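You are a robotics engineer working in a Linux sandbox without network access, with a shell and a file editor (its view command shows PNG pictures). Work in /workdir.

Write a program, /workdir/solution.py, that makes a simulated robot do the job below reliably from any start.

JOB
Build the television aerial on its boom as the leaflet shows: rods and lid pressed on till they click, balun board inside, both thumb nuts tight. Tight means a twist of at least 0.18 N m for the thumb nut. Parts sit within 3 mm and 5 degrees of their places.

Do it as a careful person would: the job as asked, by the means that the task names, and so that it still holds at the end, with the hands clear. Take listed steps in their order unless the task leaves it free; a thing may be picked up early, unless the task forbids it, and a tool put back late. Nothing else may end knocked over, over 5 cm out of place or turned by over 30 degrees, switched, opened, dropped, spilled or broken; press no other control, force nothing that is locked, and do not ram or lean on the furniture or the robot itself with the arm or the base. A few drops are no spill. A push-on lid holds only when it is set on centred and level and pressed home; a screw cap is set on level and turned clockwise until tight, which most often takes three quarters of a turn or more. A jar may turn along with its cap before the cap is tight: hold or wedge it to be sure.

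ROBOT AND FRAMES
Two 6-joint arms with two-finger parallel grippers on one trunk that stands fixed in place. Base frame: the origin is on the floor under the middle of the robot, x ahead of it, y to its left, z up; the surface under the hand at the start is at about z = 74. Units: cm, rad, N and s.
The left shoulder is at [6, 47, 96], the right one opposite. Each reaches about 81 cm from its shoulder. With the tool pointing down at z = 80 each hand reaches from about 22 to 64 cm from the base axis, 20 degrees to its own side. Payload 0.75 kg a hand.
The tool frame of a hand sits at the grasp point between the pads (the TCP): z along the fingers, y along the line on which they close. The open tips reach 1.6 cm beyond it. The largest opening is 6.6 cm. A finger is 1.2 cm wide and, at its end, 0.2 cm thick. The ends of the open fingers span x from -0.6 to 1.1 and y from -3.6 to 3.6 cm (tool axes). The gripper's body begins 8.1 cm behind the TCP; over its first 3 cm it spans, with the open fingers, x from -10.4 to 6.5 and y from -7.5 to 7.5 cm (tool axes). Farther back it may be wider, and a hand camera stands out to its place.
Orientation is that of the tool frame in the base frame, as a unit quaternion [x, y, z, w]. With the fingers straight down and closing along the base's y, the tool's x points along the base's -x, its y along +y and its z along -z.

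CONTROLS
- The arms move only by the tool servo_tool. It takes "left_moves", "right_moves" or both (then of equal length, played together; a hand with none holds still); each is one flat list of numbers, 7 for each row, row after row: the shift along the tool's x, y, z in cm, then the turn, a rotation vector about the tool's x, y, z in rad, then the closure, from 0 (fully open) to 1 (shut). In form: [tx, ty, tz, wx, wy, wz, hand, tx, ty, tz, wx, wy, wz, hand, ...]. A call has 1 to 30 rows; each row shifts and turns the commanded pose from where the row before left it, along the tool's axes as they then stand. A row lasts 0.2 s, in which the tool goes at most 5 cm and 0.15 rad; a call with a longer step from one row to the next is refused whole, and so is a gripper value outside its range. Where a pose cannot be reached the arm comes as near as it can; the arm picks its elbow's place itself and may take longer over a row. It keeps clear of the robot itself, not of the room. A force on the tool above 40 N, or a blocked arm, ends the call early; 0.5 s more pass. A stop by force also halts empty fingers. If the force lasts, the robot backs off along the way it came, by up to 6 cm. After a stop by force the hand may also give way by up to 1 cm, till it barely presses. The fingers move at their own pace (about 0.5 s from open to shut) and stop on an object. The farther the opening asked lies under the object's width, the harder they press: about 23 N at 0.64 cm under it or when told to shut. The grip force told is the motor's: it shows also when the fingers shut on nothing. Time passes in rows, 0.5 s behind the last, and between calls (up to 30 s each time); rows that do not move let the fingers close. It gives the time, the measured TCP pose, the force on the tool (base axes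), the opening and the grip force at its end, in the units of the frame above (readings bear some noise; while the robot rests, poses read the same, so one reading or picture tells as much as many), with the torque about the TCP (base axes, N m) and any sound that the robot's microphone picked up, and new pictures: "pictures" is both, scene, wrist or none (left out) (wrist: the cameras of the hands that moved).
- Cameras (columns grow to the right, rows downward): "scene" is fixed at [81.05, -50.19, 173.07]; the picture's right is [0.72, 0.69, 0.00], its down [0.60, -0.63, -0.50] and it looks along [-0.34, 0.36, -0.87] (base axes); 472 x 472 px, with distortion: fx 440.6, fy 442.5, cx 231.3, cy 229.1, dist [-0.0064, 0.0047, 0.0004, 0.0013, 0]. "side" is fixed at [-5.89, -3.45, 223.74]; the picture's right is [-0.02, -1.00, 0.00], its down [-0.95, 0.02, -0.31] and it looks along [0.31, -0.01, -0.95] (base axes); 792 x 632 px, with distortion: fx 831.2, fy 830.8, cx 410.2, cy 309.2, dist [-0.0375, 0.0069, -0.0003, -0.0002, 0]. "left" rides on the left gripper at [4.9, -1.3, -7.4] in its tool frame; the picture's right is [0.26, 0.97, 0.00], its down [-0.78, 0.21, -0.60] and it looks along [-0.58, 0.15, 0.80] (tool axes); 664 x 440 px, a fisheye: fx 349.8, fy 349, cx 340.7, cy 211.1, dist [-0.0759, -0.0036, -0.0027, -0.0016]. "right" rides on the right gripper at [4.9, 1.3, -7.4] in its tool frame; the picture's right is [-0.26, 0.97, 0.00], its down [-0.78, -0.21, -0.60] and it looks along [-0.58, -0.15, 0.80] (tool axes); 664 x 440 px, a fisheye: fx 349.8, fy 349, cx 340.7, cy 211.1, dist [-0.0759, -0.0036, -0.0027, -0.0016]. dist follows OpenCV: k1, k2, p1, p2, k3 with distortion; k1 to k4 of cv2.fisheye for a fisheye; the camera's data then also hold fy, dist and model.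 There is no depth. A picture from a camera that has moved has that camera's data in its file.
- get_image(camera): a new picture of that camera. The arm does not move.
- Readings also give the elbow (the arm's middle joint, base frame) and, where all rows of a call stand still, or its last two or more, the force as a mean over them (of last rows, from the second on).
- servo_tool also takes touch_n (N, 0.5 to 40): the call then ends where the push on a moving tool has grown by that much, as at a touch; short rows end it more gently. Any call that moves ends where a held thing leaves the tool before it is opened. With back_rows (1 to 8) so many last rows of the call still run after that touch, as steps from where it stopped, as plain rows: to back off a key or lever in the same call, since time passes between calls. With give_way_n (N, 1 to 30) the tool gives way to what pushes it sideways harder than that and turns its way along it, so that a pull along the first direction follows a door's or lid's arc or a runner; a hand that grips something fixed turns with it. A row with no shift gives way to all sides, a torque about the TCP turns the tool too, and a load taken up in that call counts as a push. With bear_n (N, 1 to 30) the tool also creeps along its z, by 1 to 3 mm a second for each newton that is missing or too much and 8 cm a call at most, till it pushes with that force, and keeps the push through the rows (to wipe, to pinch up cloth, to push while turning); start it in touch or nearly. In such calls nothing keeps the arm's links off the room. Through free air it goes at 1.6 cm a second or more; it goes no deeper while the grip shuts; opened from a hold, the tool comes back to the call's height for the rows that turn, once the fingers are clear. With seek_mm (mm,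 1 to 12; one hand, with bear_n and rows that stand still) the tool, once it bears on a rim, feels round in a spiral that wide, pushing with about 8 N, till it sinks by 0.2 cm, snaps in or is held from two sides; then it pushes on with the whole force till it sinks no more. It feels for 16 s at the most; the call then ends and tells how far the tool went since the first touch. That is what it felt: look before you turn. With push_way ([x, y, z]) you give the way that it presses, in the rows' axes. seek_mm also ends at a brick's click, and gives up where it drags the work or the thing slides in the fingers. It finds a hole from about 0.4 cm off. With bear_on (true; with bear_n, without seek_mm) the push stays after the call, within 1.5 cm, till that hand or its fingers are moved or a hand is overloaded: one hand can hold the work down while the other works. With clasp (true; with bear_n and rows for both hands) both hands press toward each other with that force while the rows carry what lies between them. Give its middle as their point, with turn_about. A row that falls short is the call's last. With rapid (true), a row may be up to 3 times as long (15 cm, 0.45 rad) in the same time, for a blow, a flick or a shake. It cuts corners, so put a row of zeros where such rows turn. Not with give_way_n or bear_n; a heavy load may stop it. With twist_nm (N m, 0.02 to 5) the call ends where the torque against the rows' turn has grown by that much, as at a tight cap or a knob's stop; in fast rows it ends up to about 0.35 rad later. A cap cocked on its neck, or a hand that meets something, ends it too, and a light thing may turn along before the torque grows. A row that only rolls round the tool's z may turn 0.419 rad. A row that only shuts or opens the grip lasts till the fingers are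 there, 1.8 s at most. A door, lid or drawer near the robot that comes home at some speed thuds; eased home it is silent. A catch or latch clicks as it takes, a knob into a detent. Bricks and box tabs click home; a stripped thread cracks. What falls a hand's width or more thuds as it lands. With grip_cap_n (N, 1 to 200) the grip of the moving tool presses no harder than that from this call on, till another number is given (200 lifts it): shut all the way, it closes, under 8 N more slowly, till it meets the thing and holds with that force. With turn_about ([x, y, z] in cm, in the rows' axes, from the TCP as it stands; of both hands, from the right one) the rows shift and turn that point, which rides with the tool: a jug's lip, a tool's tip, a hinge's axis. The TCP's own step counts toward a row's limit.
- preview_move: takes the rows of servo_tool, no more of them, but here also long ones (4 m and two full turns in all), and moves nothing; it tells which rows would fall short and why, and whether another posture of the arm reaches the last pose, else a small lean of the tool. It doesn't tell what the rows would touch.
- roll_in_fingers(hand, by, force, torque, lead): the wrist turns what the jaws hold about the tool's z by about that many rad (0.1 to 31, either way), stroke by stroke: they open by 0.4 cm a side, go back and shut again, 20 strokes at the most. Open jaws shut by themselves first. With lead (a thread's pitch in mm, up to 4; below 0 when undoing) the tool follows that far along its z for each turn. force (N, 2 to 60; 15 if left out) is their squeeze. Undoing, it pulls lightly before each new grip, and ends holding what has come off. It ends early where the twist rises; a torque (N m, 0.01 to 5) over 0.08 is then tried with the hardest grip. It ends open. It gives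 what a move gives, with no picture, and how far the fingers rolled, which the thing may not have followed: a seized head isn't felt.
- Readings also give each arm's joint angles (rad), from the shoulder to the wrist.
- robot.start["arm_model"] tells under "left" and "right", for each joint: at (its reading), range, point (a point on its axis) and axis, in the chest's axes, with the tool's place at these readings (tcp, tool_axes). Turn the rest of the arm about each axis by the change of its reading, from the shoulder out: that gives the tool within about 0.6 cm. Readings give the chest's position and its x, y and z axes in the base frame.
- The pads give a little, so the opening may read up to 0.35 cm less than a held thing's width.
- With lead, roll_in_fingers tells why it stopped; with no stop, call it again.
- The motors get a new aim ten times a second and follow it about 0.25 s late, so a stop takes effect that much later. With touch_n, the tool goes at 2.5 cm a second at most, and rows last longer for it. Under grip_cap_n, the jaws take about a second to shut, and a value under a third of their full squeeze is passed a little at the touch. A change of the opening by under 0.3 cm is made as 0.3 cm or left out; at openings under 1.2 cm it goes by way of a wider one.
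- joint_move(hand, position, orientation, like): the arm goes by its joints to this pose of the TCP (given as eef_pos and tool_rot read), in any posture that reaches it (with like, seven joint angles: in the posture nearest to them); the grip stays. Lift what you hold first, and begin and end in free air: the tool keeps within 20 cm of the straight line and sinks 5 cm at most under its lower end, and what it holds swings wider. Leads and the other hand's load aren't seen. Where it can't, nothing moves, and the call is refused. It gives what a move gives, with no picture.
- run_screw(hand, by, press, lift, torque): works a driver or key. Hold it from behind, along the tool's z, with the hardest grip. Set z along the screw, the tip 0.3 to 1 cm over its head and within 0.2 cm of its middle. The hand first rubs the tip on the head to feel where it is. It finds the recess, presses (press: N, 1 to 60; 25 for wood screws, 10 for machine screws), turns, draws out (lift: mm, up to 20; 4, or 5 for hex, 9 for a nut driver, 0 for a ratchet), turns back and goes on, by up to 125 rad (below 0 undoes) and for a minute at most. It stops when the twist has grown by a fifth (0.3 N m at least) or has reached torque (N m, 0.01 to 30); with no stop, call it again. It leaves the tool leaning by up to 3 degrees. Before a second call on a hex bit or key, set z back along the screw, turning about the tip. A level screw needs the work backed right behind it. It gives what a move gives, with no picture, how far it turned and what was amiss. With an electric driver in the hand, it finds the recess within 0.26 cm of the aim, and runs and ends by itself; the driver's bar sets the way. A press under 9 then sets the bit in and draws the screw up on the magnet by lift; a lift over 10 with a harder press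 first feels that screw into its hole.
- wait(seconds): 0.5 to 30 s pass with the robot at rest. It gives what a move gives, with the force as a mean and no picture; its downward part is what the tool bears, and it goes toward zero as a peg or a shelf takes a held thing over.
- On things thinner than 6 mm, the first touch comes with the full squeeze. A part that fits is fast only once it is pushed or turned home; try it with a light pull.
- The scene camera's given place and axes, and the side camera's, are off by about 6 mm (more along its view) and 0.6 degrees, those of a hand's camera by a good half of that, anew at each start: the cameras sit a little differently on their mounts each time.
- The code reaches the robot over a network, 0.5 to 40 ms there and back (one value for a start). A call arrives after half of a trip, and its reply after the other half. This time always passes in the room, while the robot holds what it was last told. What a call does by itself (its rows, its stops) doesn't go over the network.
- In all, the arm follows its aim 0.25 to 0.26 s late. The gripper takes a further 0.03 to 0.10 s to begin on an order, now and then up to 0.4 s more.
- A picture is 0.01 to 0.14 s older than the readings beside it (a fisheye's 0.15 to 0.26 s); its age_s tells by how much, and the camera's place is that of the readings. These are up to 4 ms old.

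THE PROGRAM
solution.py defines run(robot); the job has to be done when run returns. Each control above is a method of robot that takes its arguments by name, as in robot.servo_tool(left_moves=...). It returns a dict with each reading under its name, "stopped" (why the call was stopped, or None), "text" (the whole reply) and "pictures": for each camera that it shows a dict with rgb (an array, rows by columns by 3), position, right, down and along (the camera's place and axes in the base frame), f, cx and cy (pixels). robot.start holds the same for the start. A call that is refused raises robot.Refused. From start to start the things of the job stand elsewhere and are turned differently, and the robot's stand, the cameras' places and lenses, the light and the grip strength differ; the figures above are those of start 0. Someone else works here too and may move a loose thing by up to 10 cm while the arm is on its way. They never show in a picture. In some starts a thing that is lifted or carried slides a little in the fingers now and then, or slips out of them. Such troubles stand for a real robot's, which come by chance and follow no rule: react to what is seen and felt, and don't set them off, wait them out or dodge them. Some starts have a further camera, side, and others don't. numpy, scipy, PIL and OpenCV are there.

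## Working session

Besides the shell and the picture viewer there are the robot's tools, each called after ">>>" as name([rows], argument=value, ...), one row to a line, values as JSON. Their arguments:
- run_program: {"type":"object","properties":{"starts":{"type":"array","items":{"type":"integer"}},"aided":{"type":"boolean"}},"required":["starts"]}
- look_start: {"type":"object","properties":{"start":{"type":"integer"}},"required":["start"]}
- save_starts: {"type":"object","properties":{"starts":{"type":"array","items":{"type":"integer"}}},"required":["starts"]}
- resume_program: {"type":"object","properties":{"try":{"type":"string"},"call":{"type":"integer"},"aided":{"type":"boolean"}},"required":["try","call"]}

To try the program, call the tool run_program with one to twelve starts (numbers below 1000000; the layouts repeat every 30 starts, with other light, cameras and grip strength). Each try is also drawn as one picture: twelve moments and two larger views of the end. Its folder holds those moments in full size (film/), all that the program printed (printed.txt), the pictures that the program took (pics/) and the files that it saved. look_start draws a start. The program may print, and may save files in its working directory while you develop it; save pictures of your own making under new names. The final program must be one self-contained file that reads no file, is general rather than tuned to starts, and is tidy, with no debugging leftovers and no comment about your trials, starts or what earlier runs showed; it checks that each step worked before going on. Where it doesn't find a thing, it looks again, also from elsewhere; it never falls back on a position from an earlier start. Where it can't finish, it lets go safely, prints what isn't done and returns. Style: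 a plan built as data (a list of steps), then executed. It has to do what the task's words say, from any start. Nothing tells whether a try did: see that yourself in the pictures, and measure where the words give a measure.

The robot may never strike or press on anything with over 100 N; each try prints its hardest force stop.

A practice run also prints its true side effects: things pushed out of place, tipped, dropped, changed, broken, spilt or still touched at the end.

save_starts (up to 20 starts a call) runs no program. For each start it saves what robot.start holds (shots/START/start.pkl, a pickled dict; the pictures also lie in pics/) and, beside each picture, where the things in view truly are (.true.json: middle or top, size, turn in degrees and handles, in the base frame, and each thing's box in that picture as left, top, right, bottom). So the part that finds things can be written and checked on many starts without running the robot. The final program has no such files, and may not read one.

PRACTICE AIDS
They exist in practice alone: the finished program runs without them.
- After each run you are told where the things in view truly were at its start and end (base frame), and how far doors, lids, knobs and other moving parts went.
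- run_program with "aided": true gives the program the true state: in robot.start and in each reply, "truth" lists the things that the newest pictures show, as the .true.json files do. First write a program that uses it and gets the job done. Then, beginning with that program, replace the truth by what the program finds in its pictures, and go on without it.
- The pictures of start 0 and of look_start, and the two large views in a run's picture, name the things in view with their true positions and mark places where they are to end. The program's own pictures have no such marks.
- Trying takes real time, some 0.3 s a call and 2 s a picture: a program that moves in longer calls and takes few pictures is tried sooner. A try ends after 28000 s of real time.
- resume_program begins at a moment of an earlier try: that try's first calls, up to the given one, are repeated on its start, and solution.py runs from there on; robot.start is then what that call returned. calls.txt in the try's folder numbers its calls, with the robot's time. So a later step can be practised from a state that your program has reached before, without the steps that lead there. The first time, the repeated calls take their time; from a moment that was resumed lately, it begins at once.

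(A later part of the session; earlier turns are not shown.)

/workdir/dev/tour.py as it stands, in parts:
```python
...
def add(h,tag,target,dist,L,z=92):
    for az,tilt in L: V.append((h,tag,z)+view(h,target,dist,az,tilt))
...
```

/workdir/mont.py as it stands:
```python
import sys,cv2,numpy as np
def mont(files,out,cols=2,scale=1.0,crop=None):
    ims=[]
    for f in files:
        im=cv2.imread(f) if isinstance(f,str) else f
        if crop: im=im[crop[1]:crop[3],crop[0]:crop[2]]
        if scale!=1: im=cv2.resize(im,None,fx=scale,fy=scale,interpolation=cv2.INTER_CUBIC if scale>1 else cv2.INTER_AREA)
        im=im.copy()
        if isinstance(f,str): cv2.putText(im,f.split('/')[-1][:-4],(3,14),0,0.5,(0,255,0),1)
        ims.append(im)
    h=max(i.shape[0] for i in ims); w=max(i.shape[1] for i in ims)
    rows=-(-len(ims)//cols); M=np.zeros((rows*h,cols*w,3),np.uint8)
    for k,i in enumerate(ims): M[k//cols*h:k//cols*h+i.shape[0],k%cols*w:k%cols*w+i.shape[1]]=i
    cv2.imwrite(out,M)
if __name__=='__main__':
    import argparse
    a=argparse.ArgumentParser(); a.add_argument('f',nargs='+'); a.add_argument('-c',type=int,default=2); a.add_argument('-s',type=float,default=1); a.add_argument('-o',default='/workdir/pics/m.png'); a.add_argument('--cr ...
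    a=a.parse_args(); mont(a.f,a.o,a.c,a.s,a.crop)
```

```bash
cd /workdir; ls; ls runs; D=$(ls -d runs/*start0 | tail -1); ls $D; cut -c1-150 $D/printed.txt | head -70
```

```text
dev
mont.py
pics
runs
shots
solution.py
start0
survey.py
survey.txt
survey2.py
002_start1
004_start0
005_start0
calls.txt
film
film.png
log.pkl
pics
printed.txt
solution.py
1 short left t 3.0 cmd [31.18 10.51 78.95] err [ 0.11 -0.42  0.8 ] [-0.7 -0.2  0.3] F [0.6, -0.3, 1.4] w 6.6 None []
2 short left t 6.9 cmd [34.51 12.82 78.95] err [-0.08 -0.46  0.55] [-0.8 -0.5  0.3] F [0.0, -1.4, 1.2] w 6.6 None []
3 short left t 13.1 cmd [33.49  7.18 78.95] err [ 0.21 -0.12  0.77] [-0.6 -0.1 -0. ] F [1.2, -1.3, 1.6] w 6.6 None []
4 short left t 15.8 cmd [32.5   8.68 79.56] err [-0.06 -0.44  0.61] [-0.6 -0.4 -0.2] F [-0.3, -0.6, 1.9] w 6.6 None []
5 short left t 20.0 cmd [32.12 13.03 78.12] err [ 0.36 -0.36  0.62] [-0.7 -0.   0.7] F [0.3, -0.2, 1.5] w 6.6 None []
6 lid left t 24.8 cmd [30.97 22.64 80.29] err [ 0.15 -0.37  0.45] [-0.8 -0.5 -0.1] F [-0.6, -0.2, 1.2] w 6.6 None []
7 lid left t 28.7 cmd [33.34 26.73 80.29] err [-0.07 -0.47  0.47] [-0.9 -0.1  0.3] F [0.1, -0.8, 1.7] w 6.6 None []
8 lid left t 34.1 cmd [34.07 21.57 81.16] err [ 0.05 -0.58  0.56] [-1.  -0.2 -0.1] F [0.5, -0.1, 0.4] w 6.6 None []
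9 balun left t 38.4 cmd [34.06 31.92 79.39] err [ 0.35 -0.62  0.17] [-1.1 -0.3  0.6] F [1.3, -1.1, 1.7] w 6.6 None []
10 balun left t 42.8 cmd [36.22 35.64 79.39] err [ 0.12 -0.57  0.39] [-1.1 -0.3  0.2] F [-0.6, -1.5, 1.0] w 6.6 None []
11 balun left t 49.4 cmd [37.78 29.76 79.39] err [ 0.14 -0.34  0.46] [-0.7 -0.4  0.4] F [1.8, 0.9, 1.0] w 6.6 None []
12 balun left t 52.9 cmd [36.32 31.41 80.31] err [-0.07 -0.55  0.36] [-0.9 -0.1  0.2] F [-0.4, -0.2, 1.0] w 6.6 None []
13 balun left t 59.3 cmd [39.16 34.84 79.39] err [ 0.18 -0.23  0.44] [-0.8 -0.2  1.1] F [0.3, 0.9, 1.5] w 6.6 None []
14 balun left t 63.8 cmd [34.26 35.61 78.18] err [ 0.17 -0.65  0.41] [-1.3 -0.4  0.1] F [-0.2, -0.6, 1.1] w 6.6 None []
15 dipole left t 68.6 cmd [51.77 35.34 80.29] err [ 0.1  -0.    0.37] [-0.9 -0.2  0.5] F [0.2, -0.7, 1.2] w 6.6 None []
16 dipole left t 72.5 cmd [54.14 39.43 80.29] err [-0.1  -0.66  0.32] [-1.  -0.2  0.5] F [1.0, 0.3, 1.5] w 6.6 None []
17 dipole left t 78.7 cmd [55.86 32.97 80.29] err [-0.03 -0.19  0.3 ] [-0.6  0.1  0.3] F [-0.1, 0.0, 1.5] w 6.6 None []
18 dipole left t 82.1 cmd [54.28 34.8  81.3 ] err [-0.15 -0.48 -0.08] [-0.3  0.4  0.2] F [-2.5, 1.0, 1.3] w 6.6 None []
19 dipole left t 86.2 cmd [52.34 39.1  79.67] err [ 0.09 -0.74  0.3 ] [-0.9  0.2  0.2] F [0.0, 0.3, 1.5] w 6.6 None []
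20 dipole left t 90.2 cmd [57.37 38.56 80.29] err [0.03 0.08 0.24] [-0.9 -0.   0.9] F [0.6, -0.3, 0.7] w 6.6 None []
21 dipoleF left t 97.7 cmd [52.   32.23 87.46] err [0.18 0.06 0.42] [-0.5 -0.1  0.9] F [0.2, 0.1, 2.2] w 6.6 None []
22 long left t 101.8 cmd [56.92 17.31 78.62] err [ 0.23 -0.14  0.45] [-0.6  0.1  0.7] F [-0.4, -0.4, 0.4] w 6.6 None []
23 long left t 105.4 cmd [60.04 19.84 78.97] err [-0.34 -0.38 -0.02] [-0.1  0.6  0.4] F [-0.6, 1.7, 1.0] w 6.6 None []
24 boomL left t 109.3 cmd [43.06 19.22 86.89] err [ 0.22 -0.2   0.34] [-0.6 -0.2  0.6] F [-0.6, 0.0, 1.2] w 6.6 None []
25 boomL left t 113.7 cmd [45.22 22.94 86.89] err [ 0.1  -0.51  0.34] [-0.7 -0.1  0.2] F [-0.9, -0.5, 1.3] w 6.6 None []
26 boomL left t 118.0 cmd [44.77 19.22 87.81] err [ 0.24 -0.43  0.41] [-0.6 -0.  -0.2] F [0.0, 0.0, 1.8] w 6.6 None []
27 boomL2 left t 121.0 cmd [42.37  8.41 86.99] err [ 0.33 -0.25  0.61] [-0.7  0.1  0.4] F [1.1, -0.7, 1.9] w 6.6 None []
28 boomL2 left t 125.0 cmd [45.14 12.1  86.32] err [ 0.09 -0.43  0.68] [-0.4  0.2  0.1] F [0.1, -0.7, 0.9] w 6.6 None []
29 boomF left t 128.7 cmd [35.53  8.93 93.41] err [ 0.32 -0.15 -0.26] [-0.1  0.1  0.3] F [3.3, -3.0, 0.6] w 6.6 None []
30 boomF left t 132.1 cmd [43.3  20.33 91.45] err [-0.07 -0.32 -0.48] [-0.1  1.   0.3] F [3.7, -2.4, 0.2] w 6.6 None []
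31 park left t 136.0 cmd [ 30.  45. 100.] err [ 0.06 -0.57 -0.23] [-1.3  0.5 -0.5] F [2.4, -0.8, 0.9] w 6.6 None []
32 nut right t 139.0 cmd [ 30.86 -12.72  79.39] err [0.33 0.03 0.42] [ 0.3 -0.3 -0.1] F [0.6, -0.6, 0.7] w 6.6 None []
33 nut right t 142.7 cmd [ 32.06 -16.    79.39] err [0.1  0.38 0.55] [ 0.5 -0.5 -0.4] F [0.2, 0.2, 1.6] w 6.6 None []
34 nut right t 149.3 cmd [ 35.54 -11.    79.39] err [0.3  0.24 0.52] [ 0.2 -0.3  0. ] F [0.4, 0.6, 2.3] w 6.6 None []
35 nut right t 158.4 cmd [ 35.96 -15.64  79.39] err [0.05 0.32 0.33] [ 0.6 -0.5 -0.3] F [0.3, 1.6, 2.2] w 6.6 None []
36 nut right t 162.6 cmd [ 32.56 -14.27  80.31] err [0.22 0.1  0.41] [ 0.6 -0.2 -0.3] F [-0.5, -0.7, 1.1] w 6.6 None []
37 short2 right t 167.1 cmd [ 30.66 -24.12  79.19] err [0.26 0.6  0.55] [ 0.7 -0.5  0.3] F [0.0, 0.4, 1.2] w 6.6 None []
38 short2 right t 171.5 cmd [ 32.82 -27.84  79.19] err [0.07 0.45 0.42] [ 0.8 -0.6 -0.2] F [0.8, 1.6, 0.9] w 6.6 None []
39 short2 right t 178.0 cmd [ 34.38 -21.96  79.19] err [0.27 0.17 0.51] [ 0.9 -0.4 -0.2] F [0.5, 0.0, 2.0] w 6.6 None []
40 boomR right t 182.8 cmd [ 42.48 -21.07  87.69] err [-0.05  0.52  0.36] [ 0.7 -0.2 -0.3] F [-0.4, 0.1, 1.2] w 6.6 None []
41 boomR right t 187.1 cmd [ 45.07 -25.52  87.69] err [0.13 0.36 0.45] [ 0.8 -0.2 -0.3] F [0.4, 1.3, 2.2] w 6.6 None []
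42 boomR right t 191.7 cmd [ 44.58 -21.07  88.78] err [0.25 0.4  0.45] [ 0.6 -0.2 -0.1] F [0.3, 1.2, 2.1] w 6.6 None []
43 boomR right t 195.4 cmd [ 45.05 -18.49  87.69] err [0.02 0.09 0.43] [ 0.4  0.  -0.1] F [0.5, 1.1, 1.7] w 6.6 None []
44 boomR2 right t 199.4 cmd [ 42.05 -10.45  87.37] err [0.25 0.22 0.38] [ 0.5  0.1 -0.4] F [-0.1, 0.0, 1.6] w 6.6 None []
45 boomR2 right t 203.4 cmd [ 45.07 -14.48  86.64] err [-0.22  0.33  0.69] [ 0.4 -0.1  0.2] F [-0.6, 1.1, 1.8] w 6.6 None []
46 refl right t 207.7 cmd [ 42.6 -35.6  89.2] err [0.01 0.44 0.46] [ 0.9 -0.2  0.3] F [0.0, 0.7, 1.3] w 6.6 None []
47 refl right t 212.1 cmd [ 47.3 -43.7  89.2] err [0.03 0.46 0.33] [ 0.8 -0.2 -0.2] F [0.8, 0.5, 2.1] w 6.6 None []
48 refl right t 215.0 cmd [ 43.37 -43.64  87.26] err [-0.09  0.45  0.17] [ 0.8 -0.4 -0.3] F [1.3, -0.4, 2.8] w 6.6 None []
49 refl right t 221.0 cmd [ 50.7 -30.9  89.2] err [0.13 0.08 0.44] [ 0.9 -0.2 -0.1] F [0.1, -0.2, 1.5] w 6.6 None []
50 refl right t 229.1 cmd [ 51.81 -43.3   89.2 ] err [0.03 0.39 0.09] [ 0.9 -0.  -0.2] F [1.0, 0.0, 1.5] w 6.6 None []
51 refl right t 233.4 cmd [ 45.37 -37.43  90.9 ] err [0.12 0.2  0.31] [ 0.9 -0.4 -0.1] F [0.6, 0.4, 1.2] w 6.6 None []
52 upright right t 236.8 cmd [ 56.39 -22.21  79.95] err [0.1  0.35 0.36] [ 0.4  0.2 -0.1] F [0.6, 0.0, 1.5] w 6.6 None []
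53 upright right t 240.9 cmd [ 54.73 -18.35  79.95] err [0.11 0.25 0.69] [ 0.6 -0.1 -0.1] F [1.1, -0.6, 1.3] w 6.6 None []
54 boomF right t 244.1 cmd [ 35.53 -15.93  93.41] err [ 0.22  0.17 -0.19] [ 0.1  0.2 -0.1] F [2.9, 2.3, 0.3] w 6.6 None []
55 boomF right t 247.6 cmd [ 43.3  -27.33  91.45] err [-0.03  0.31  0.45] [ 0.6 -0.2 -0. ] F [1.0, 0.3, 1.6] w 6.6 None []
56 grip right t 249.4 cmd [ 43.3  -27.33  91.45] err [-0.12  0.28  0.41] [ 0.5 -0.1 -0. ] F [-0.5, -0.1, 0.8] w 5.29 None []
57 grip right t 251.1 cmd [ 43.3  -27.33  91.45] err [-0.08  0.27  0.25] [0.4 0.  0. ] F [0.9, 1.3, 1.0] w 4.0 None []
58 grip right t 252.9 cmd [ 43.3  -27.33  91.45] err [-0.12  0.32  0.24] [0.6 0.1 0. ] F [0.2, 1.4, 1.0] w 2.59 None []
59 grip right t 254.6 cmd [ 43.3  -27.33  91.45] err [-0.09  0.29  0.22] [ 0.5 -0.   0.1] F [0.4, 0.3, 1.2] w 1.3 None []
60 grip right t 256.4 cmd [ 43.3  -27.33  91.45] err [-0.08  0.25  0.18] [ 0.4 -0.2  0.1] F [1.6, 1.0, 0.6] w 0.6 None []
61 grip right t 257.9 cmd [ 43.3  -27.33  91.45] err [-0.12  0.31  0.19] [ 0.6 -0.   0.2] F [0.8, 1.2, 1.0] w 0.0 None []
```

```bash
cd /workdir; cat > crops.py <<'E'
import sys,pickle,cv2,numpy as np
from mont import mont
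def crops(run,idx,cx=340,cy=195,w=110,h=100,s=2.2,cols=3,gamma=0.8,out='/workdir/pics/m.png'):
    L=pickle.load(open(f'/workdir/runs/{run}/log.pkl','rb')); ims=[]
    for i in idx:
        e=L[i]; im=e['r']['pictures'][e['hand']]['rgb'][:,:,::-1]
        im=(255*(im/255.)**gamma).astype(np.uint8)
        c=cv2.resize(im[max(cy-h,0):cy+h,cx-w:cx+w],None,fx=s,fy=s,interpolation=cv2.INTER_CUBIC); cv2.putText(c,str(i),(3,14),0,0.5,(0,255,0),1); ims.append(c)
    mont(ims,out,cols)
E
python3 -c "
from crops import *
crops('005_start0',[1,2,3,4,5,37,38,39,52],w=100,h=90)
crops('005_start0',[9,10,11,12,13,14,6,7,8],w=100,h=90,out='pics/m2.png')
"
```

```text
(no output)
```

View /workdir/pics/m.png

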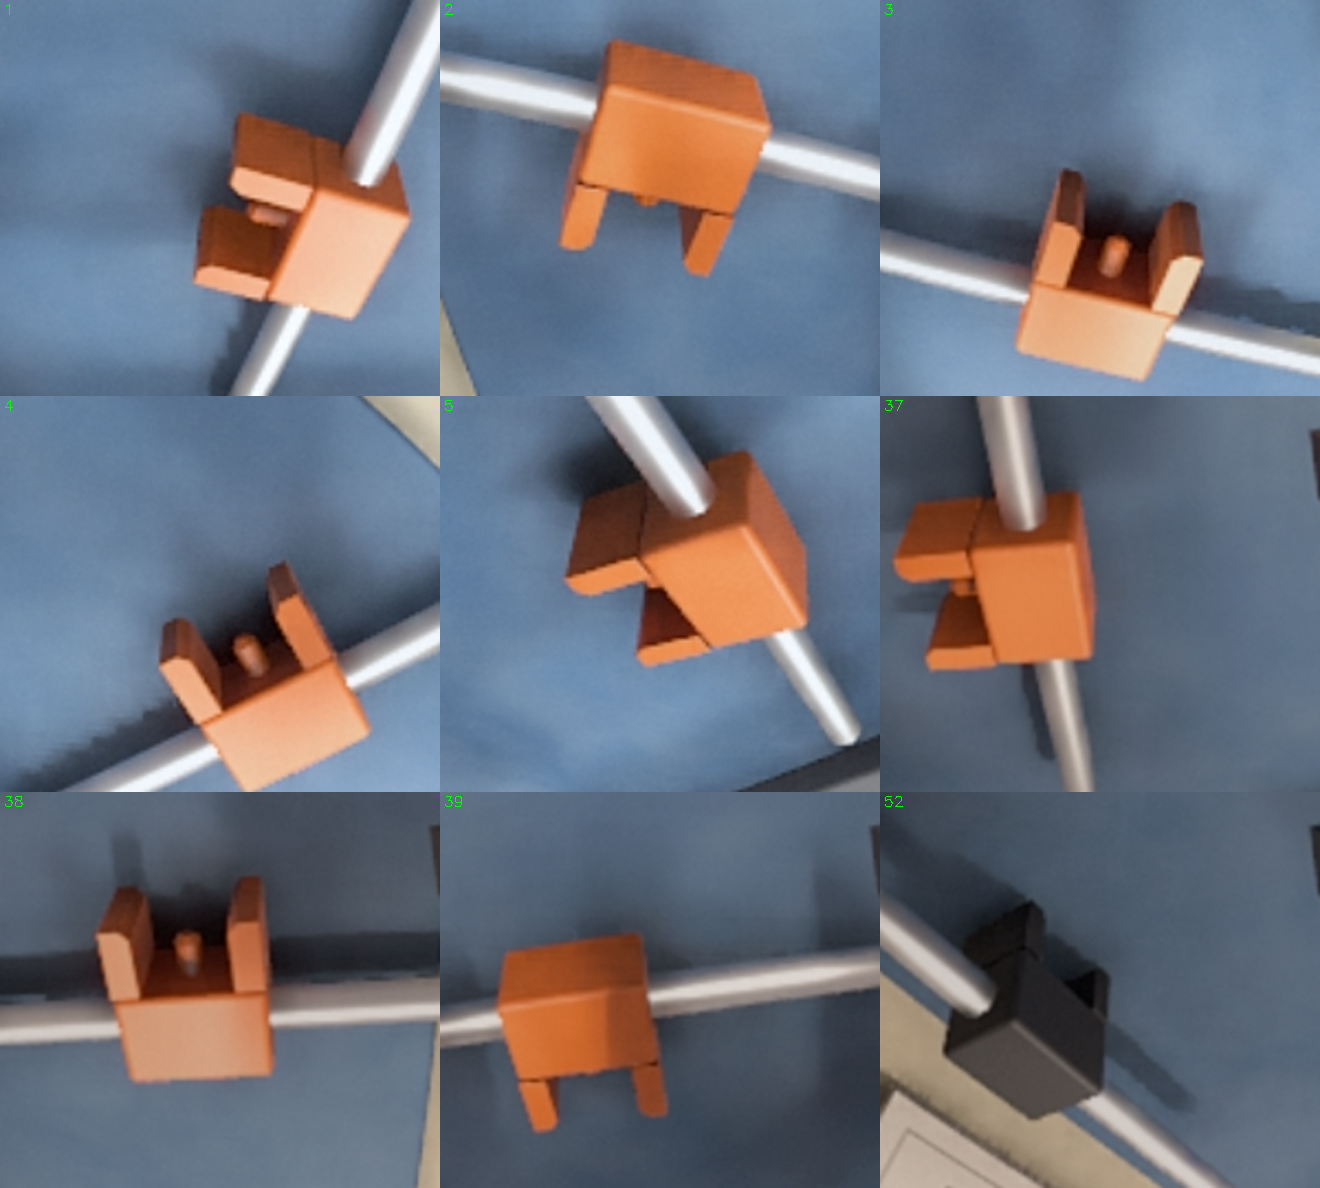

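View /workdir/pics/m2.png

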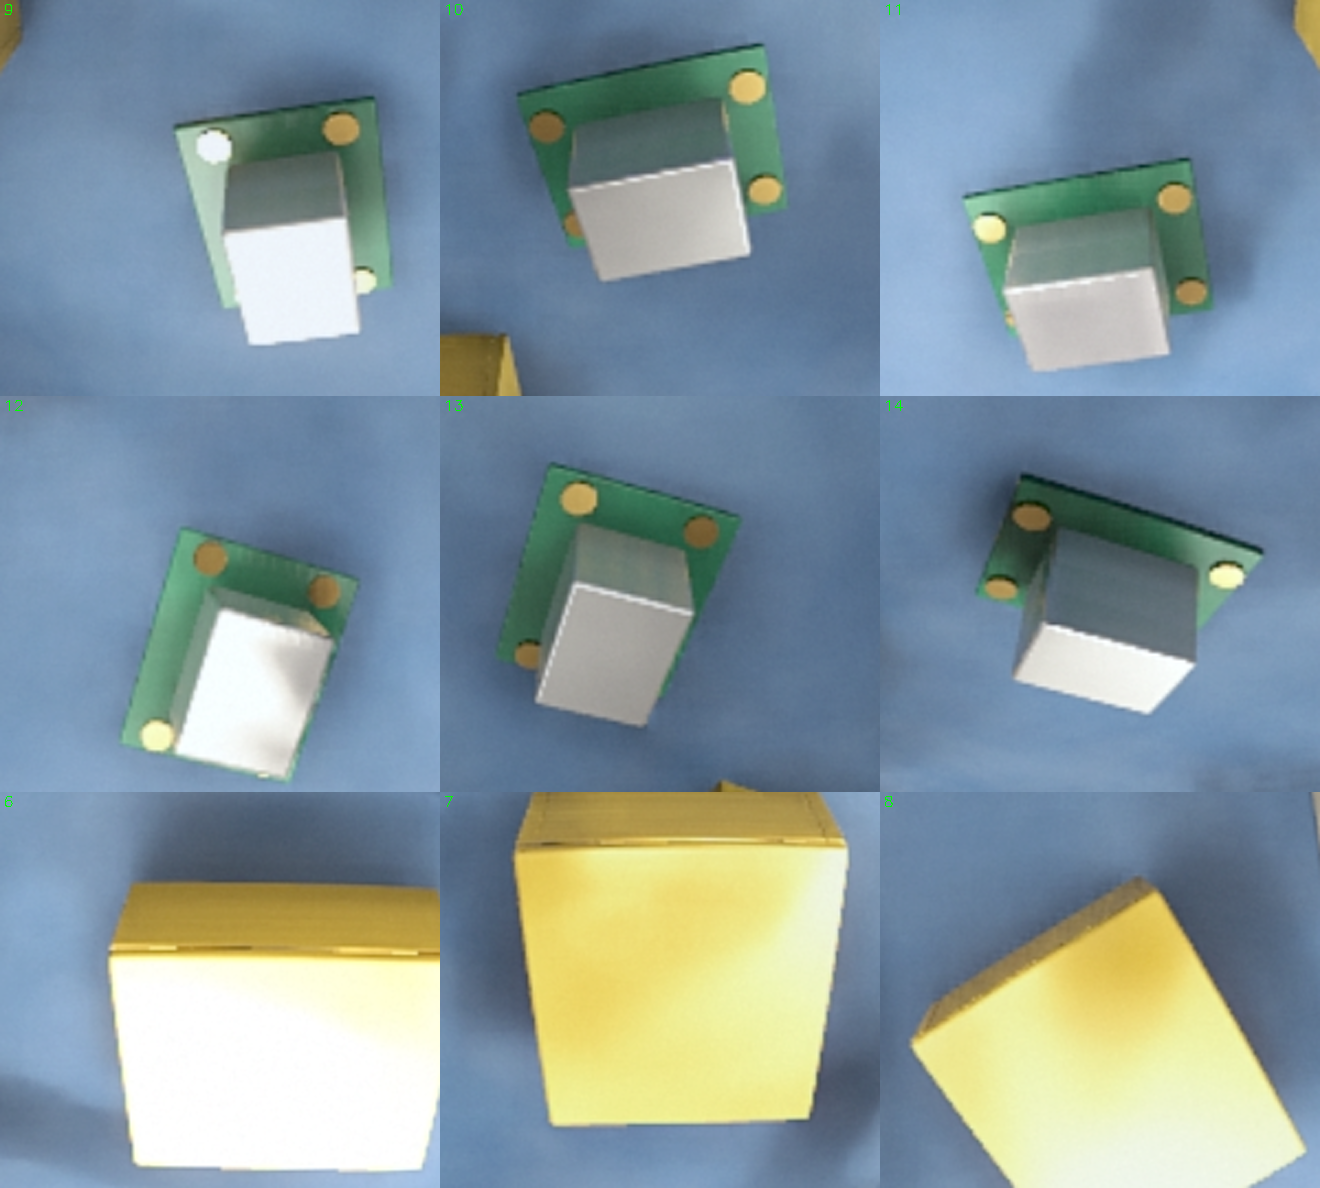

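```bash
cd /workdir; python3 -c "
from crops import *
crops('005_start0',[15,16,17,18,19,20],w=130,h=120,s=1.7)
crops('005_start0',[46,47,48,49,50,51],w=150,h=170,cy=180,s=1.45,out='pics/m2.png',gamma=0.6)
crops('005_start0',[24,25,28,40,41,44,32,33,34],w=130,h=120,s=1.7,out='pics/m3.png')
"
```

```text
(no output)
```

View /workdir/pics/m.png

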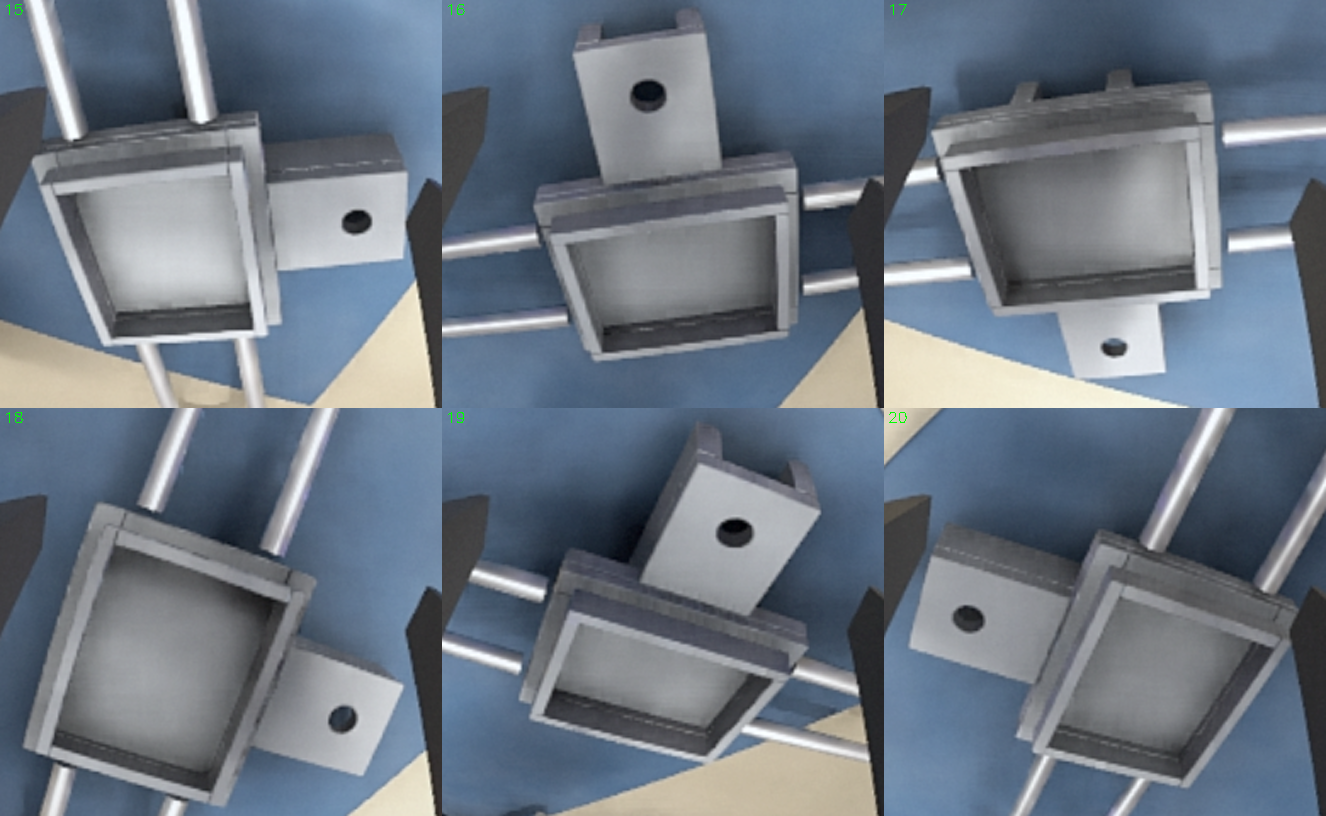

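View /workdir/pics/m2.png

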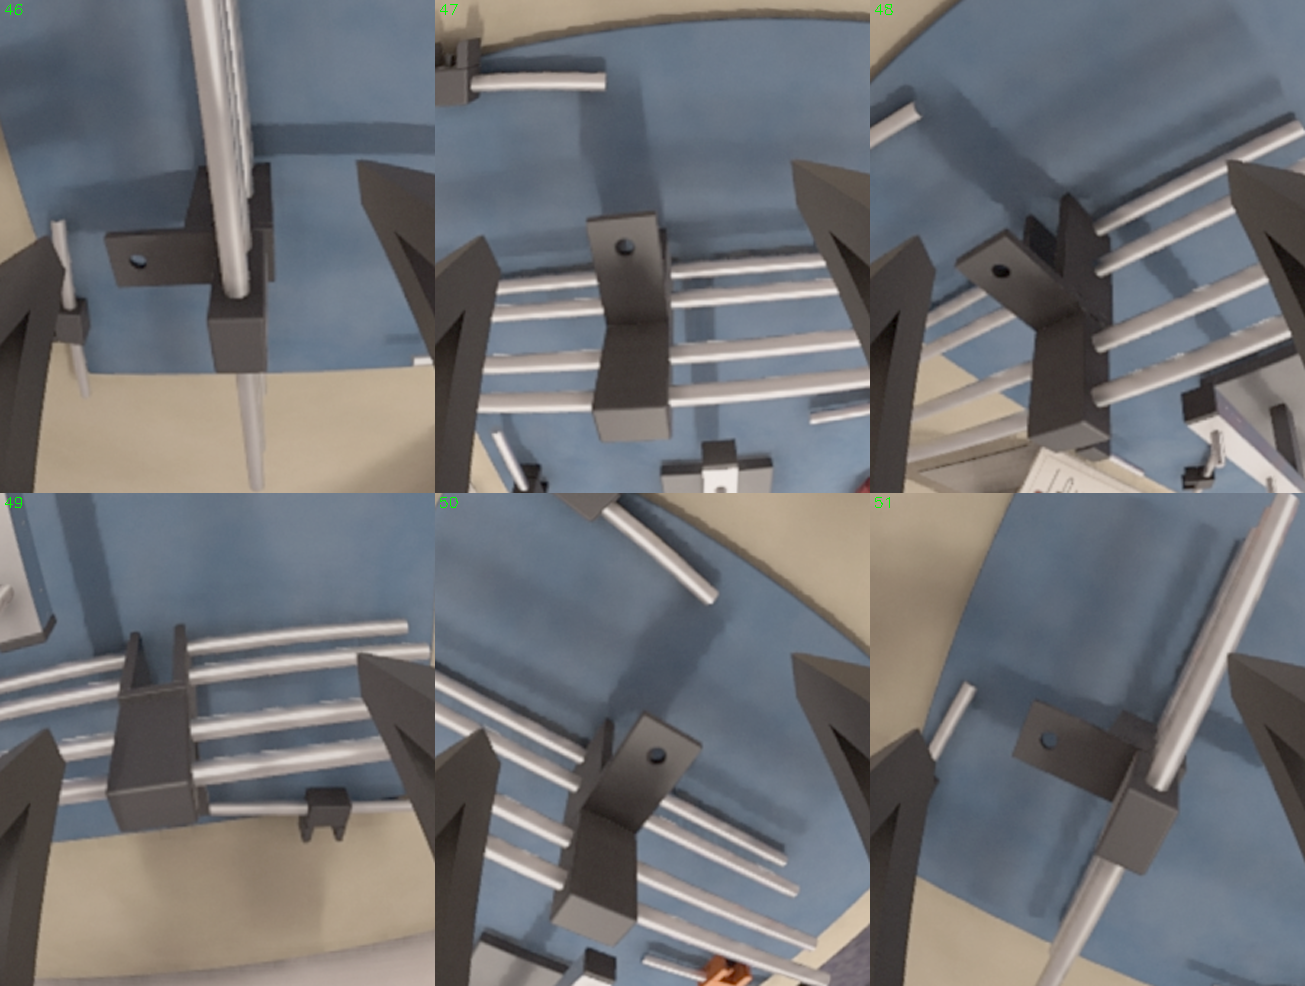

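View /workdir/pics/m3.png

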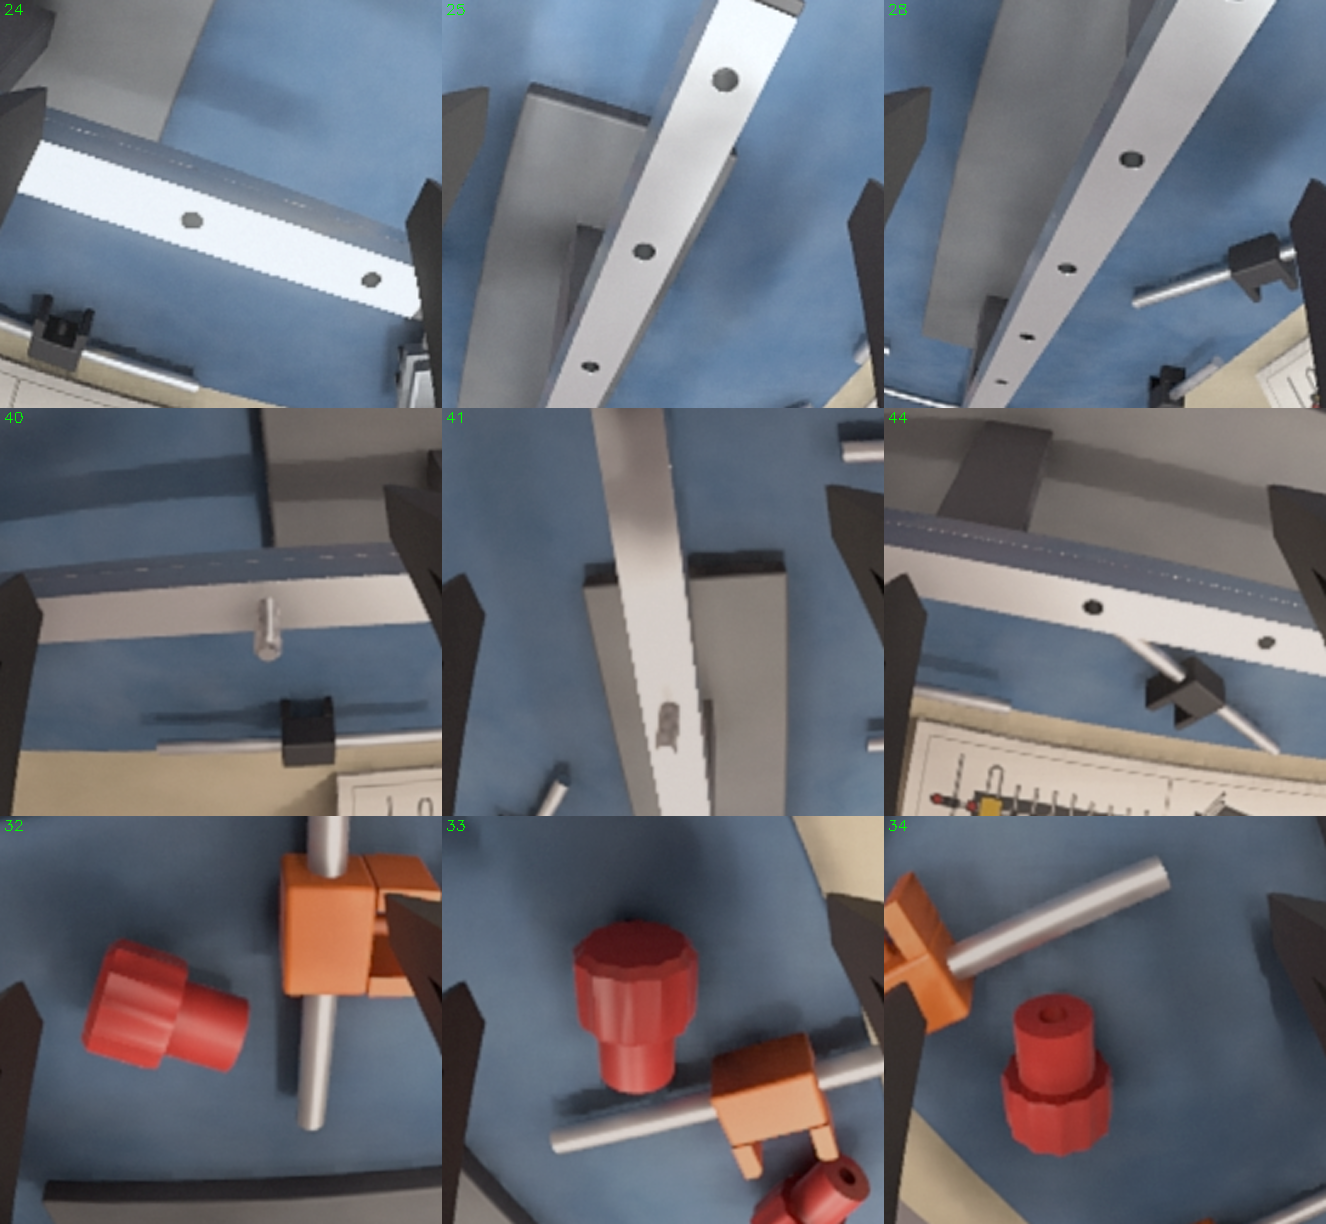

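```bash
mkdir -p /workdir/src; cd /workdir; cat > src/a_geom.py <<'E'
import itertools
import re
from collections import namedtuple

import cv2
import numpy as np
from scipy.spatial import ConvexHull
from scipy.spatial.transform import Rotation

# Units are cm, rad and N. A pose is a 4 x 4 matrix.

# ------------------------------------------------------------------ geometry

X, Y, Z = np.eye(3)
DEG = np.pi / 180


def unit(v):
    v = np.asarray(v, float)
    return v / np.maximum(np.linalg.norm(v, axis=-1, keepdims=True), 1e-12)


def norm(v):
    return float(np.linalg.norm(v))


def rot(w):
    return cv2.Rodrigues(np.asarray(w, float))[0]


def rotvec(R):
    return Rotation.from_matrix(R).as_rotvec()


def pose(p=(0, 0, 0), R=None):
    T = np.eye(4)
    T[:3, 3] = p
    if R is not None:
        T[:3, :3] = R
    return T


def turn(w):
    return pose(R=rot(w))


def frame(p, y, z):
    """The pose at p with this z axis, and its y axis as near to y as can be."""
    z = unit(z)
    x = unit(np.cross(y, z))
    return pose(p, np.column_stack([x, np.cross(z, x), z]))


def inv(T):
    return pose(-T[:3, :3].T @ T[:3, 3], T[:3, :3].T)


def carry(T, points):
    return np.asarray(points, float) @ T[:3, :3].T + T[:3, 3]


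def shifted(T, d):
    return pose(T[:3, 3] + d, T[:3, :3])


def exp6(d):
    return pose(d[:3], rot(d[3:]))


def log6(T):
    return np.concatenate([T[:3, 3], rotvec(T[:3, :3])])


def gap(A, B):
    """Distance and angle between two poses."""
    d = log6(inv(A) @ B)
    return norm(d[:3]), norm(d[3:])


def blend(A, B, t):
    return A @ exp6(t * log6(inv(A) @ B))


def angle(a, b):
    return float(np.arccos(np.clip(unit(a) @ unit(b), -1, 1)))


def twist_jacobian(points):
    """How points move under a small shift and turn of their frame: (n, 3, 6)."""
    J = np.zeros((len(points), 3, 6))
    J[:, :, :3] = np.eye(3)
    for k in range(3):
        J[:, :, 3 + k] = np.cross(np.eye(3)[k], points)
    return J


def adjoint(T):
    """Takes a small motion in T's frame to the frame that T is given in."""
    A = np.zeros((6, 6))
    A[:3, :3] = A[3:, 3:] = T[:3, :3]
    A[:3, 3:] = np.cross(T[:3, 3], T[:3, :3].T).T
    return A

E
cat > src/b_shape.py <<'E'

# -------------------------------------------------------------------- shapes

Piece = namedtuple('Piece', 'corners colour step hole')


def solid(corners, colour, step=0.25, hole=False):
    return Piece(np.array(corners, float), colour, step, hole)


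def box(x, y, z, colour, step=0.25):
    """Each side is a pair of limits, or a length centred on zero."""
    sides = [s if np.ndim(s) else (-s / 2, s / 2) for s in (x, y, z)]
    return solid(list(itertools.product(*sides)), colour, step)


def cylinder(a, b, radius, colour, step=0.4, sides=16, hole=False):
    axis = unit(np.subtract(b, a))
    T = frame(a, X if abs(axis[0]) < 0.9 else Y, axis)
    t = np.arange(sides) * 2 * np.pi / sides
    ring = radius * (np.outer(np.cos(t), T[:3, 0]) + np.outer(np.sin(t), T[:3, 1]))
    return solid(np.vstack([ring + a, ring + b]), colour, step, hole)


def bore(centre, radius, out=Z):
    """The mouth of a round hole, drawn as a dark disc on its face."""
    return cylinder(np.add(centre, -0.05 * out), np.add(centre, 0.01 * out), radius, 'hole', hole=True)


class Shape:
    """A union of convex pieces, with points sampled on its edges and faces."""

    def __init__(self, pieces):
        self.pieces = pieces
        planes, edges, faces = [], [], []
        for k, piece in enumerate(pieces):
            hull = ConvexHull(piece.corners)
            planes.append(hull.equations[np.unique(hull.equations.round(3) + 0.0, axis=0, return_index=True)[1]])
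            edges += self.edge_samples(hull, piece, k)
            faces += self.face_samples(hull, piece, k)
        self.planes = np.vstack(planes)
        self.first = np.cumsum([0] + [len(p) for p in planes[:-1]])
        self.colours = np.array([COLOURS.index(p.colour) for p in pieces])
        self.corners = np.vstack([p.corners for p in pieces])
        self.centre = (self.corners.min(0) + self.corners.max(0)) / 2
        self.radius = np.linalg.norm(self.corners - self.centre, axis=1).max()
        edges, faces = np.array(edges), np.array(faces)
        p, n1, n2, own = edges[:, :3], edges[:, 6:9], edges[:, 9:12], edges[:, 12].astype(int)
        disc = np.array([piece.hole for piece in pieces])[own]
        seam = (self.depths(p + 0.04 * n1 - 0.02 * n2).min(1) < 0) | (self.depths(p + 0.04 * n2 - 0.02 * n1).min(1) < 0)
        edges = edges[np.where(disc, self.depths(p).min(1) > -0.01, ~seam)]
        faces = faces[self.depths(faces[:, :3] + 0.03 * faces[:, 3:6]).min(1) > 0]
        self.edge, self.tangent, self.side1, self.side2 = np.split(edges[:, :12], 4, axis=1)
        self.edge_colour = self.colours[edges[:, 12].astype(int)]
        self.sharp = (self.side1 * self.side2).sum(1) < 0.5
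        self.face, self.normal = faces[:, :3], faces[:, 3:6]
        self.face_colour = self.colours[faces[:, 6].astype(int)]

    @staticmethod
    def edge_samples(hull, piece, k):
        rows = []
        for f, (corners, neighbours) in enumerate(zip(hull.simplices, hull.neighbors)):
            for i, g in enumerate(neighbours):
                n1, n2 = hull.equations[[f, g], :3]
                if g > f and n1 @ n2 < 0.9999:
                    a, b = piece.corners[np.delete(corners, i)]
                    n = max(1, round(norm(b - a) / piece.step))
                    rows += [np.r_[a + (b - a) * (j + 0.5) / n, unit(b - a), n1, n2, k] for j in range(n)]
        return rows

    @staticmethod
    def face_samples(hull, piece, k):
        a, b, c = piece.corners[hull.simplices].transpose(1, 0, 2)
        area = np.cumsum(np.linalg.norm(np.cross(b - a, c - a), axis=1) / 2)
        i = np.arange(max(2, int(area[-1] / (1.5 * piece.step) ** 2))) + 0.5
        t = np.searchsorted(area, i / len(i) * area[-1])
        u, v = np.sqrt(i * 0.7549 % 1)[:, None], (i * 0.5698 % 1)[:, None]
        p = a[t] + u * (b[t] - a[t]) + u * v * (c[t] - b[t])
        return list(np.column_stack([p, hull.equations[t, :3], np.full(len(t), k)]))

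    def depths(self, points):
        """How far each point lies outside each piece (negative inside)."""
        return np.maximum.reduceat(points @ self.planes[:, :3].T + self.planes[:, 3], self.first, axis=1)

    def hides(self, eye, points, grow=0.0):
        """Which of the lines from the eye to the points pass through the shape."""
        start = self.planes[:, :3] @ eye + self.planes[:, 3] - grow
        slope = (points - eye) @ self.planes[:, :3].T
        slope[np.abs(slope) < 1e-9] = 1e-9
        t = -start / slope
        enter = np.maximum.reduceat(np.where(slope < 0, t, 0.0), self.first, axis=1)
        leave = np.minimum.reduceat(np.where(slope > 0, t, 1.0), self.first, axis=1)
        return (np.maximum(enter, 0) < np.minimum(leave, 1)).any(1)

    def outline(self, eye):
        """The edge points in sight from the eye, and which of them lie on a piece's rim."""
        look = eye - self.edge
        f1, f2 = (look * self.side1).sum(1) > 0, (look * self.side2).sum(1) > 0
        index = np.flatnonzero((f1 != f2) | (f1 & f2 & self.sharp))
        index = index[~self.hides(eye, self.edge[index] + 0.03 * unit(look[index]), -0.004)]
        return index, (f1 != f2)[index]

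E
cat > dev/models0.py <<'E'
COLOURS=['blue','table','orange','red','yellow','green','metal','black','grey','hole']
DIM=dict(bw=1.5,top=8.6,stud=1.9,tubeh=1.5,p_x0=-17.5,p_x1=17.5,p_t=1.0,post=11.0,postx=0,post_w=1.5,post_l=2.0,h0=-25.8,pitch=4.5,hr=0.26,s1=16.0,s2=25.5,sr=0.25,cap=0.3,
 cw=2.6,ch=1.7,leg=0.48,rz=2.3,rr=0.3,legx=1.7,
 hd=1.28,hh=1.9,nc=0.8,
 kx=1.9,ky=2.7,pt=0.16,
 dx=5.0,dy=5.8,dz0=1.0,dz1=2.1,rx=4.4,ry=5.2,ix=3.8,iy=4.6,fz=1.4,tw=2.5,tz=1.4,dh=4.3,lr=0.3,ls=1.4,lz=1.6,rail=0.4,
 qx=1.8,qy=2.5,qz=5.0,qt=0.4,qh=4.0,qtx=5.2,qc=1.5,qcw=0.4,q1=1.0,q2=3.0,q3=7.0,q4=9.9,qr=0.3,qty=2.3,qc0=1.5)
class D: pass
def build(dim,names=None):
    d=D(); d.__dict__.update(dim); M={}
    def boom():
        P=[box((-27.6+d.cap,27.6-d.cap),d.bw,(d.top-d.tubeh,d.top),'metal',0.6),box((d.p_x0,d.p_x1),8,(0,d.p_t),'grey',0.8)]
        P+=[box(sorted((s*27.6,s*(27.6-d.cap))),d.bw,(d.top-d.tubeh,d.top),'black',0.4) for s in(-1,1)]
        P+=[box((d.postx+s*d.post-d.post_l/2,d.postx+s*d.post+d.post_l/2),d.post_w,(d.p_t,d.top-d.tubeh),'black',0.6) for s in(-1,1)]
        P+=[bore((d.h0+i*d.pitch,0,d.top),d.hr) for i in range(8)]
        P+=[cylinder((x,0,d.top),(x,0,10.5),d.sr,'metal',0.25) for x in(d.s1,d.s2)]
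        return P
    def rod(L,c):
        z=3.1-d.ch
        P=[box(1.8,d.cw,(z,3.1),c),cylinder((0,-L/2,d.rz),(0,L/2,d.rz),d.rr,'metal')]
        for s in(-1,1): P.append(solid([(x,s*y,zz) for x in(-d.legx/2,d.legx/2) for y,zz in((d.cw/2,0),(d.cw/2,z),(d.cw/2-d.leg,z),(d.cw/2-d.leg,0.2),(d.cw/2-d.leg+0.2,0))],c))
        return P
    def nut(): return [cylinder((0,0,3.4-d.hh),(0,0,3.4),d.hd,'red',0.3,24),cylinder((0,0,0),(0,0,3.4-d.hh),d.nc,'red',0.3,20),bore((0,0,0),0.28,-Z)]
    def balun(): return [box(3.5,4.3,(0,d.pt),'green'),box(d.kx,d.ky,(d.pt,2.2),'metal')]
    def lid(): return [box(5.0,5.8,(0,2.6),'yellow')]
    def dipole():
        P=[box(d.dx,d.dy,(d.dz0,d.fz),'grey')]
        for s in(-1,1):
            S=lambda a,b:sorted((s*a,s*b))
            P+=[box(S(d.ix/2,d.dx/2),d.dy,(d.fz,d.dz1),'grey'),box(d.ix,S(d.iy/2,d.dy/2),(d.fz,d.dz1),'grey'),box(S(d.ix/2,d.rx/2),d.ry,(d.dz1,2.8),'grey'),box(d.ix,S(d.iy/2,d.ry/2),(d.dz1,2.8),'grey')]
            P+=[box((-d.dx/2,8.2-d.dx/2),S(d.tw/2-d.rail,d.tw/2),(0,d.dz0),'grey')]
            P+=[cylinder((u*d.ls,s*3.0,d.lz),(u*d.ls,s*(11.3-d.lr-d.ls),d.lz),d.lr,'metal') for u in(-1,1)]
            arc=[(d.ls*np.cos(t),s*(11.3-d.lr-d.ls+d.ls*np.sin(t)),d.lz) for t in np.linspace(0,np.pi,6)]
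            P+=[cylinder(a,b,d.lr,'metal',0.5,12) for a,b in zip(arc,arc[1:])]
        P+=[box((d.dx/2,8.2-d.dx/2),d.tw,(d.dz0,d.tz),'grey'),bore((d.dh,0,d.tz),0.3)]
        return P
    def refl():
        P=[box(d.qx,d.qy,(d.qz,10.9),'black',0.3),box((d.qx/2,6.7-d.qc),d.qty,(d.qz,d.qz+d.qt),'black',0.3),bore((d.qh,0,d.qz+d.qt),0.3)]
        for s in(-1,1):
            P+=[box((-d.qc,d.qc0),sorted((s*d.qy/2,s*(d.qy/2-d.qcw))),(0,d.qz),'black',0.3)]
            P+=[cylinder((0,s*d.qy/2,z),(0,s*12,z),d.qr,'metal',0.6) for z in(d.q1,d.q2,d.q3,d.q4)]
        return P
    F=dict(boom=boom,short=lambda:rod(12.5,'orange'),long=lambda:rod(14.8,'black'),nut=nut,balun=balun,lid=lid,dipole=dipole,reflector=refl,board=lambda:[box(90,34,(-0.8,0),'blue',1.5)])
    return {k:Shape(f()) for k,f in F.items() if names is None or k in names}
E
cat > dev/vis0.py <<'E'
import pickle,json,sys,time
np.set_printoptions(suppress=True,linewidth=200,precision=3)
class Cam:
    def __init__(s,pic):
        s.rgb=pic['rgb']; s.pic=pic
        s.T=frame(pic['position'],pic['down'],pic['along'])
        s.f=np.array([pic['f'],pic['fy']]); s.c=np.array([pic['cx'],pic['cy']]); s.k=np.array(pic['dist']); s.fish=pic['model']=='fisheye'
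    def pix(s,p):
        r=np.hypot(p[:,0],p[:,1])+1e-9
        if s.fish:
            t=np.arctan2(r,p[:,2]); t=np.minimum(t,1.45); t2=t*t; k=s.k
            return p[:,:2]*(t*(1+t2*(k[0]+t2*(k[1]+t2*(k[2]+t2*k[3]))))/r)[:,None]*s.f+s.c
        return cv2.projectPoints(p,np.zeros(3),np.zeros(3),np.array([[s.f[0],0,s.c[0]],[0,s.f[1],s.c[1]],[0,0,1]]),s.k)[0][:,0]
KIND={'aerial boom':'boom','short director rod':'short','long director rod':'long','thumb nut':'nut','balun board':'balun','dipole lid':'lid','dipole':'dipole','reflector grid':'reflector','blue job board':'board'}
def draw(cam,T,things,im=None,s=2,col=(0,255,0)):
    if im is None: im=cv2.resize((255*(cam.rgb[:,:,::-1]/255.)**0.75).astype(np.uint8),None,fx=s,fy=s,interpolation=cv2.INTER_CUBIC)
    for sh,P in things:
        eye=carry(inv(P),T[:3,3]); i,_=sh.outline(eye); w=carry(P,sh.edge[i])
        for s2,P2 in things:
            if P2 is not P and len(w): w=w[~s2.hides(carry(inv(P2),T[:3,3]),carry(inv(P2),w),-0.05)]
        if len(w)==0: continue
        for u in (cam.pix(carry(inv(T),w))+0.5)*s-0.5:
            if np.abs(u).max()<5000: cv2.circle(im,(int(round(u[0]*8)),int(round(u[1]*8))),6,col,-1,cv2.LINE_AA,3)
    return im
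E
cat > /tmp/t.py <<'E'
for f in('src/a_geom.py','src/b_shape.py','dev/models0.py','dev/vis0.py'): exec(open('/workdir/'+f).read())
t=time.time(); M=build(DIM); print(time.time()-t,{k:(len(m.edge),len(m.face),len(m.planes)) for k,m in M.items()})
L=pickle.load(open('/workdir/runs/005_start0/log.pkl','rb'))
W=[(M['boom'],pose((46,-2.5,74.8),rot(-90*DEG*Z))),(M['board'],pose((46,-2.5,74.8),rot(-90*DEG*Z)))]
def at(k,c,R): W.append((M[k],pose(np.array(c)-R@M[k].centre,R)))
at('dipole',(55,36.2,76.2),rot(119*DEG*Z)); at('reflector',(49,-37.3,80.25),rot(-90*DEG*Z)); at('long',(59.7,-18.5,76.35),np.eye(3)); at('balun',(37,32.7,75.9),rot(122*DEG*Z)); at('lid',(34.2,23.5,76.1),rot(21*DEG*Z))
from mont import mont
ims=[]
for i in(29,30,54,55):
    c=Cam(L[i]['r']['pictures'][L[i]['hand']]); ims.append(draw(c,c.T,W,s=1))
mont(ims,'/workdir/pics/m.png')
E
export PYTHONPATH=/workdir; python3 /tmp/t.py
```

```text
Traceback (most recent call last):
  File "/tmp/t.py", line 1, in <module>
    for f in('src/a_geom.py','src/b_shape.py','dev/models0.py','dev/vis0.py'): exec(open('/workdir/'+f).read())
                                                                               ~~~~^^^^^^^^^^^^^^^^^^^^^^^^^^^^
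  File "<string>", line 5, in <module>
ModuleNotFoundError: No module named 'cv2'
```

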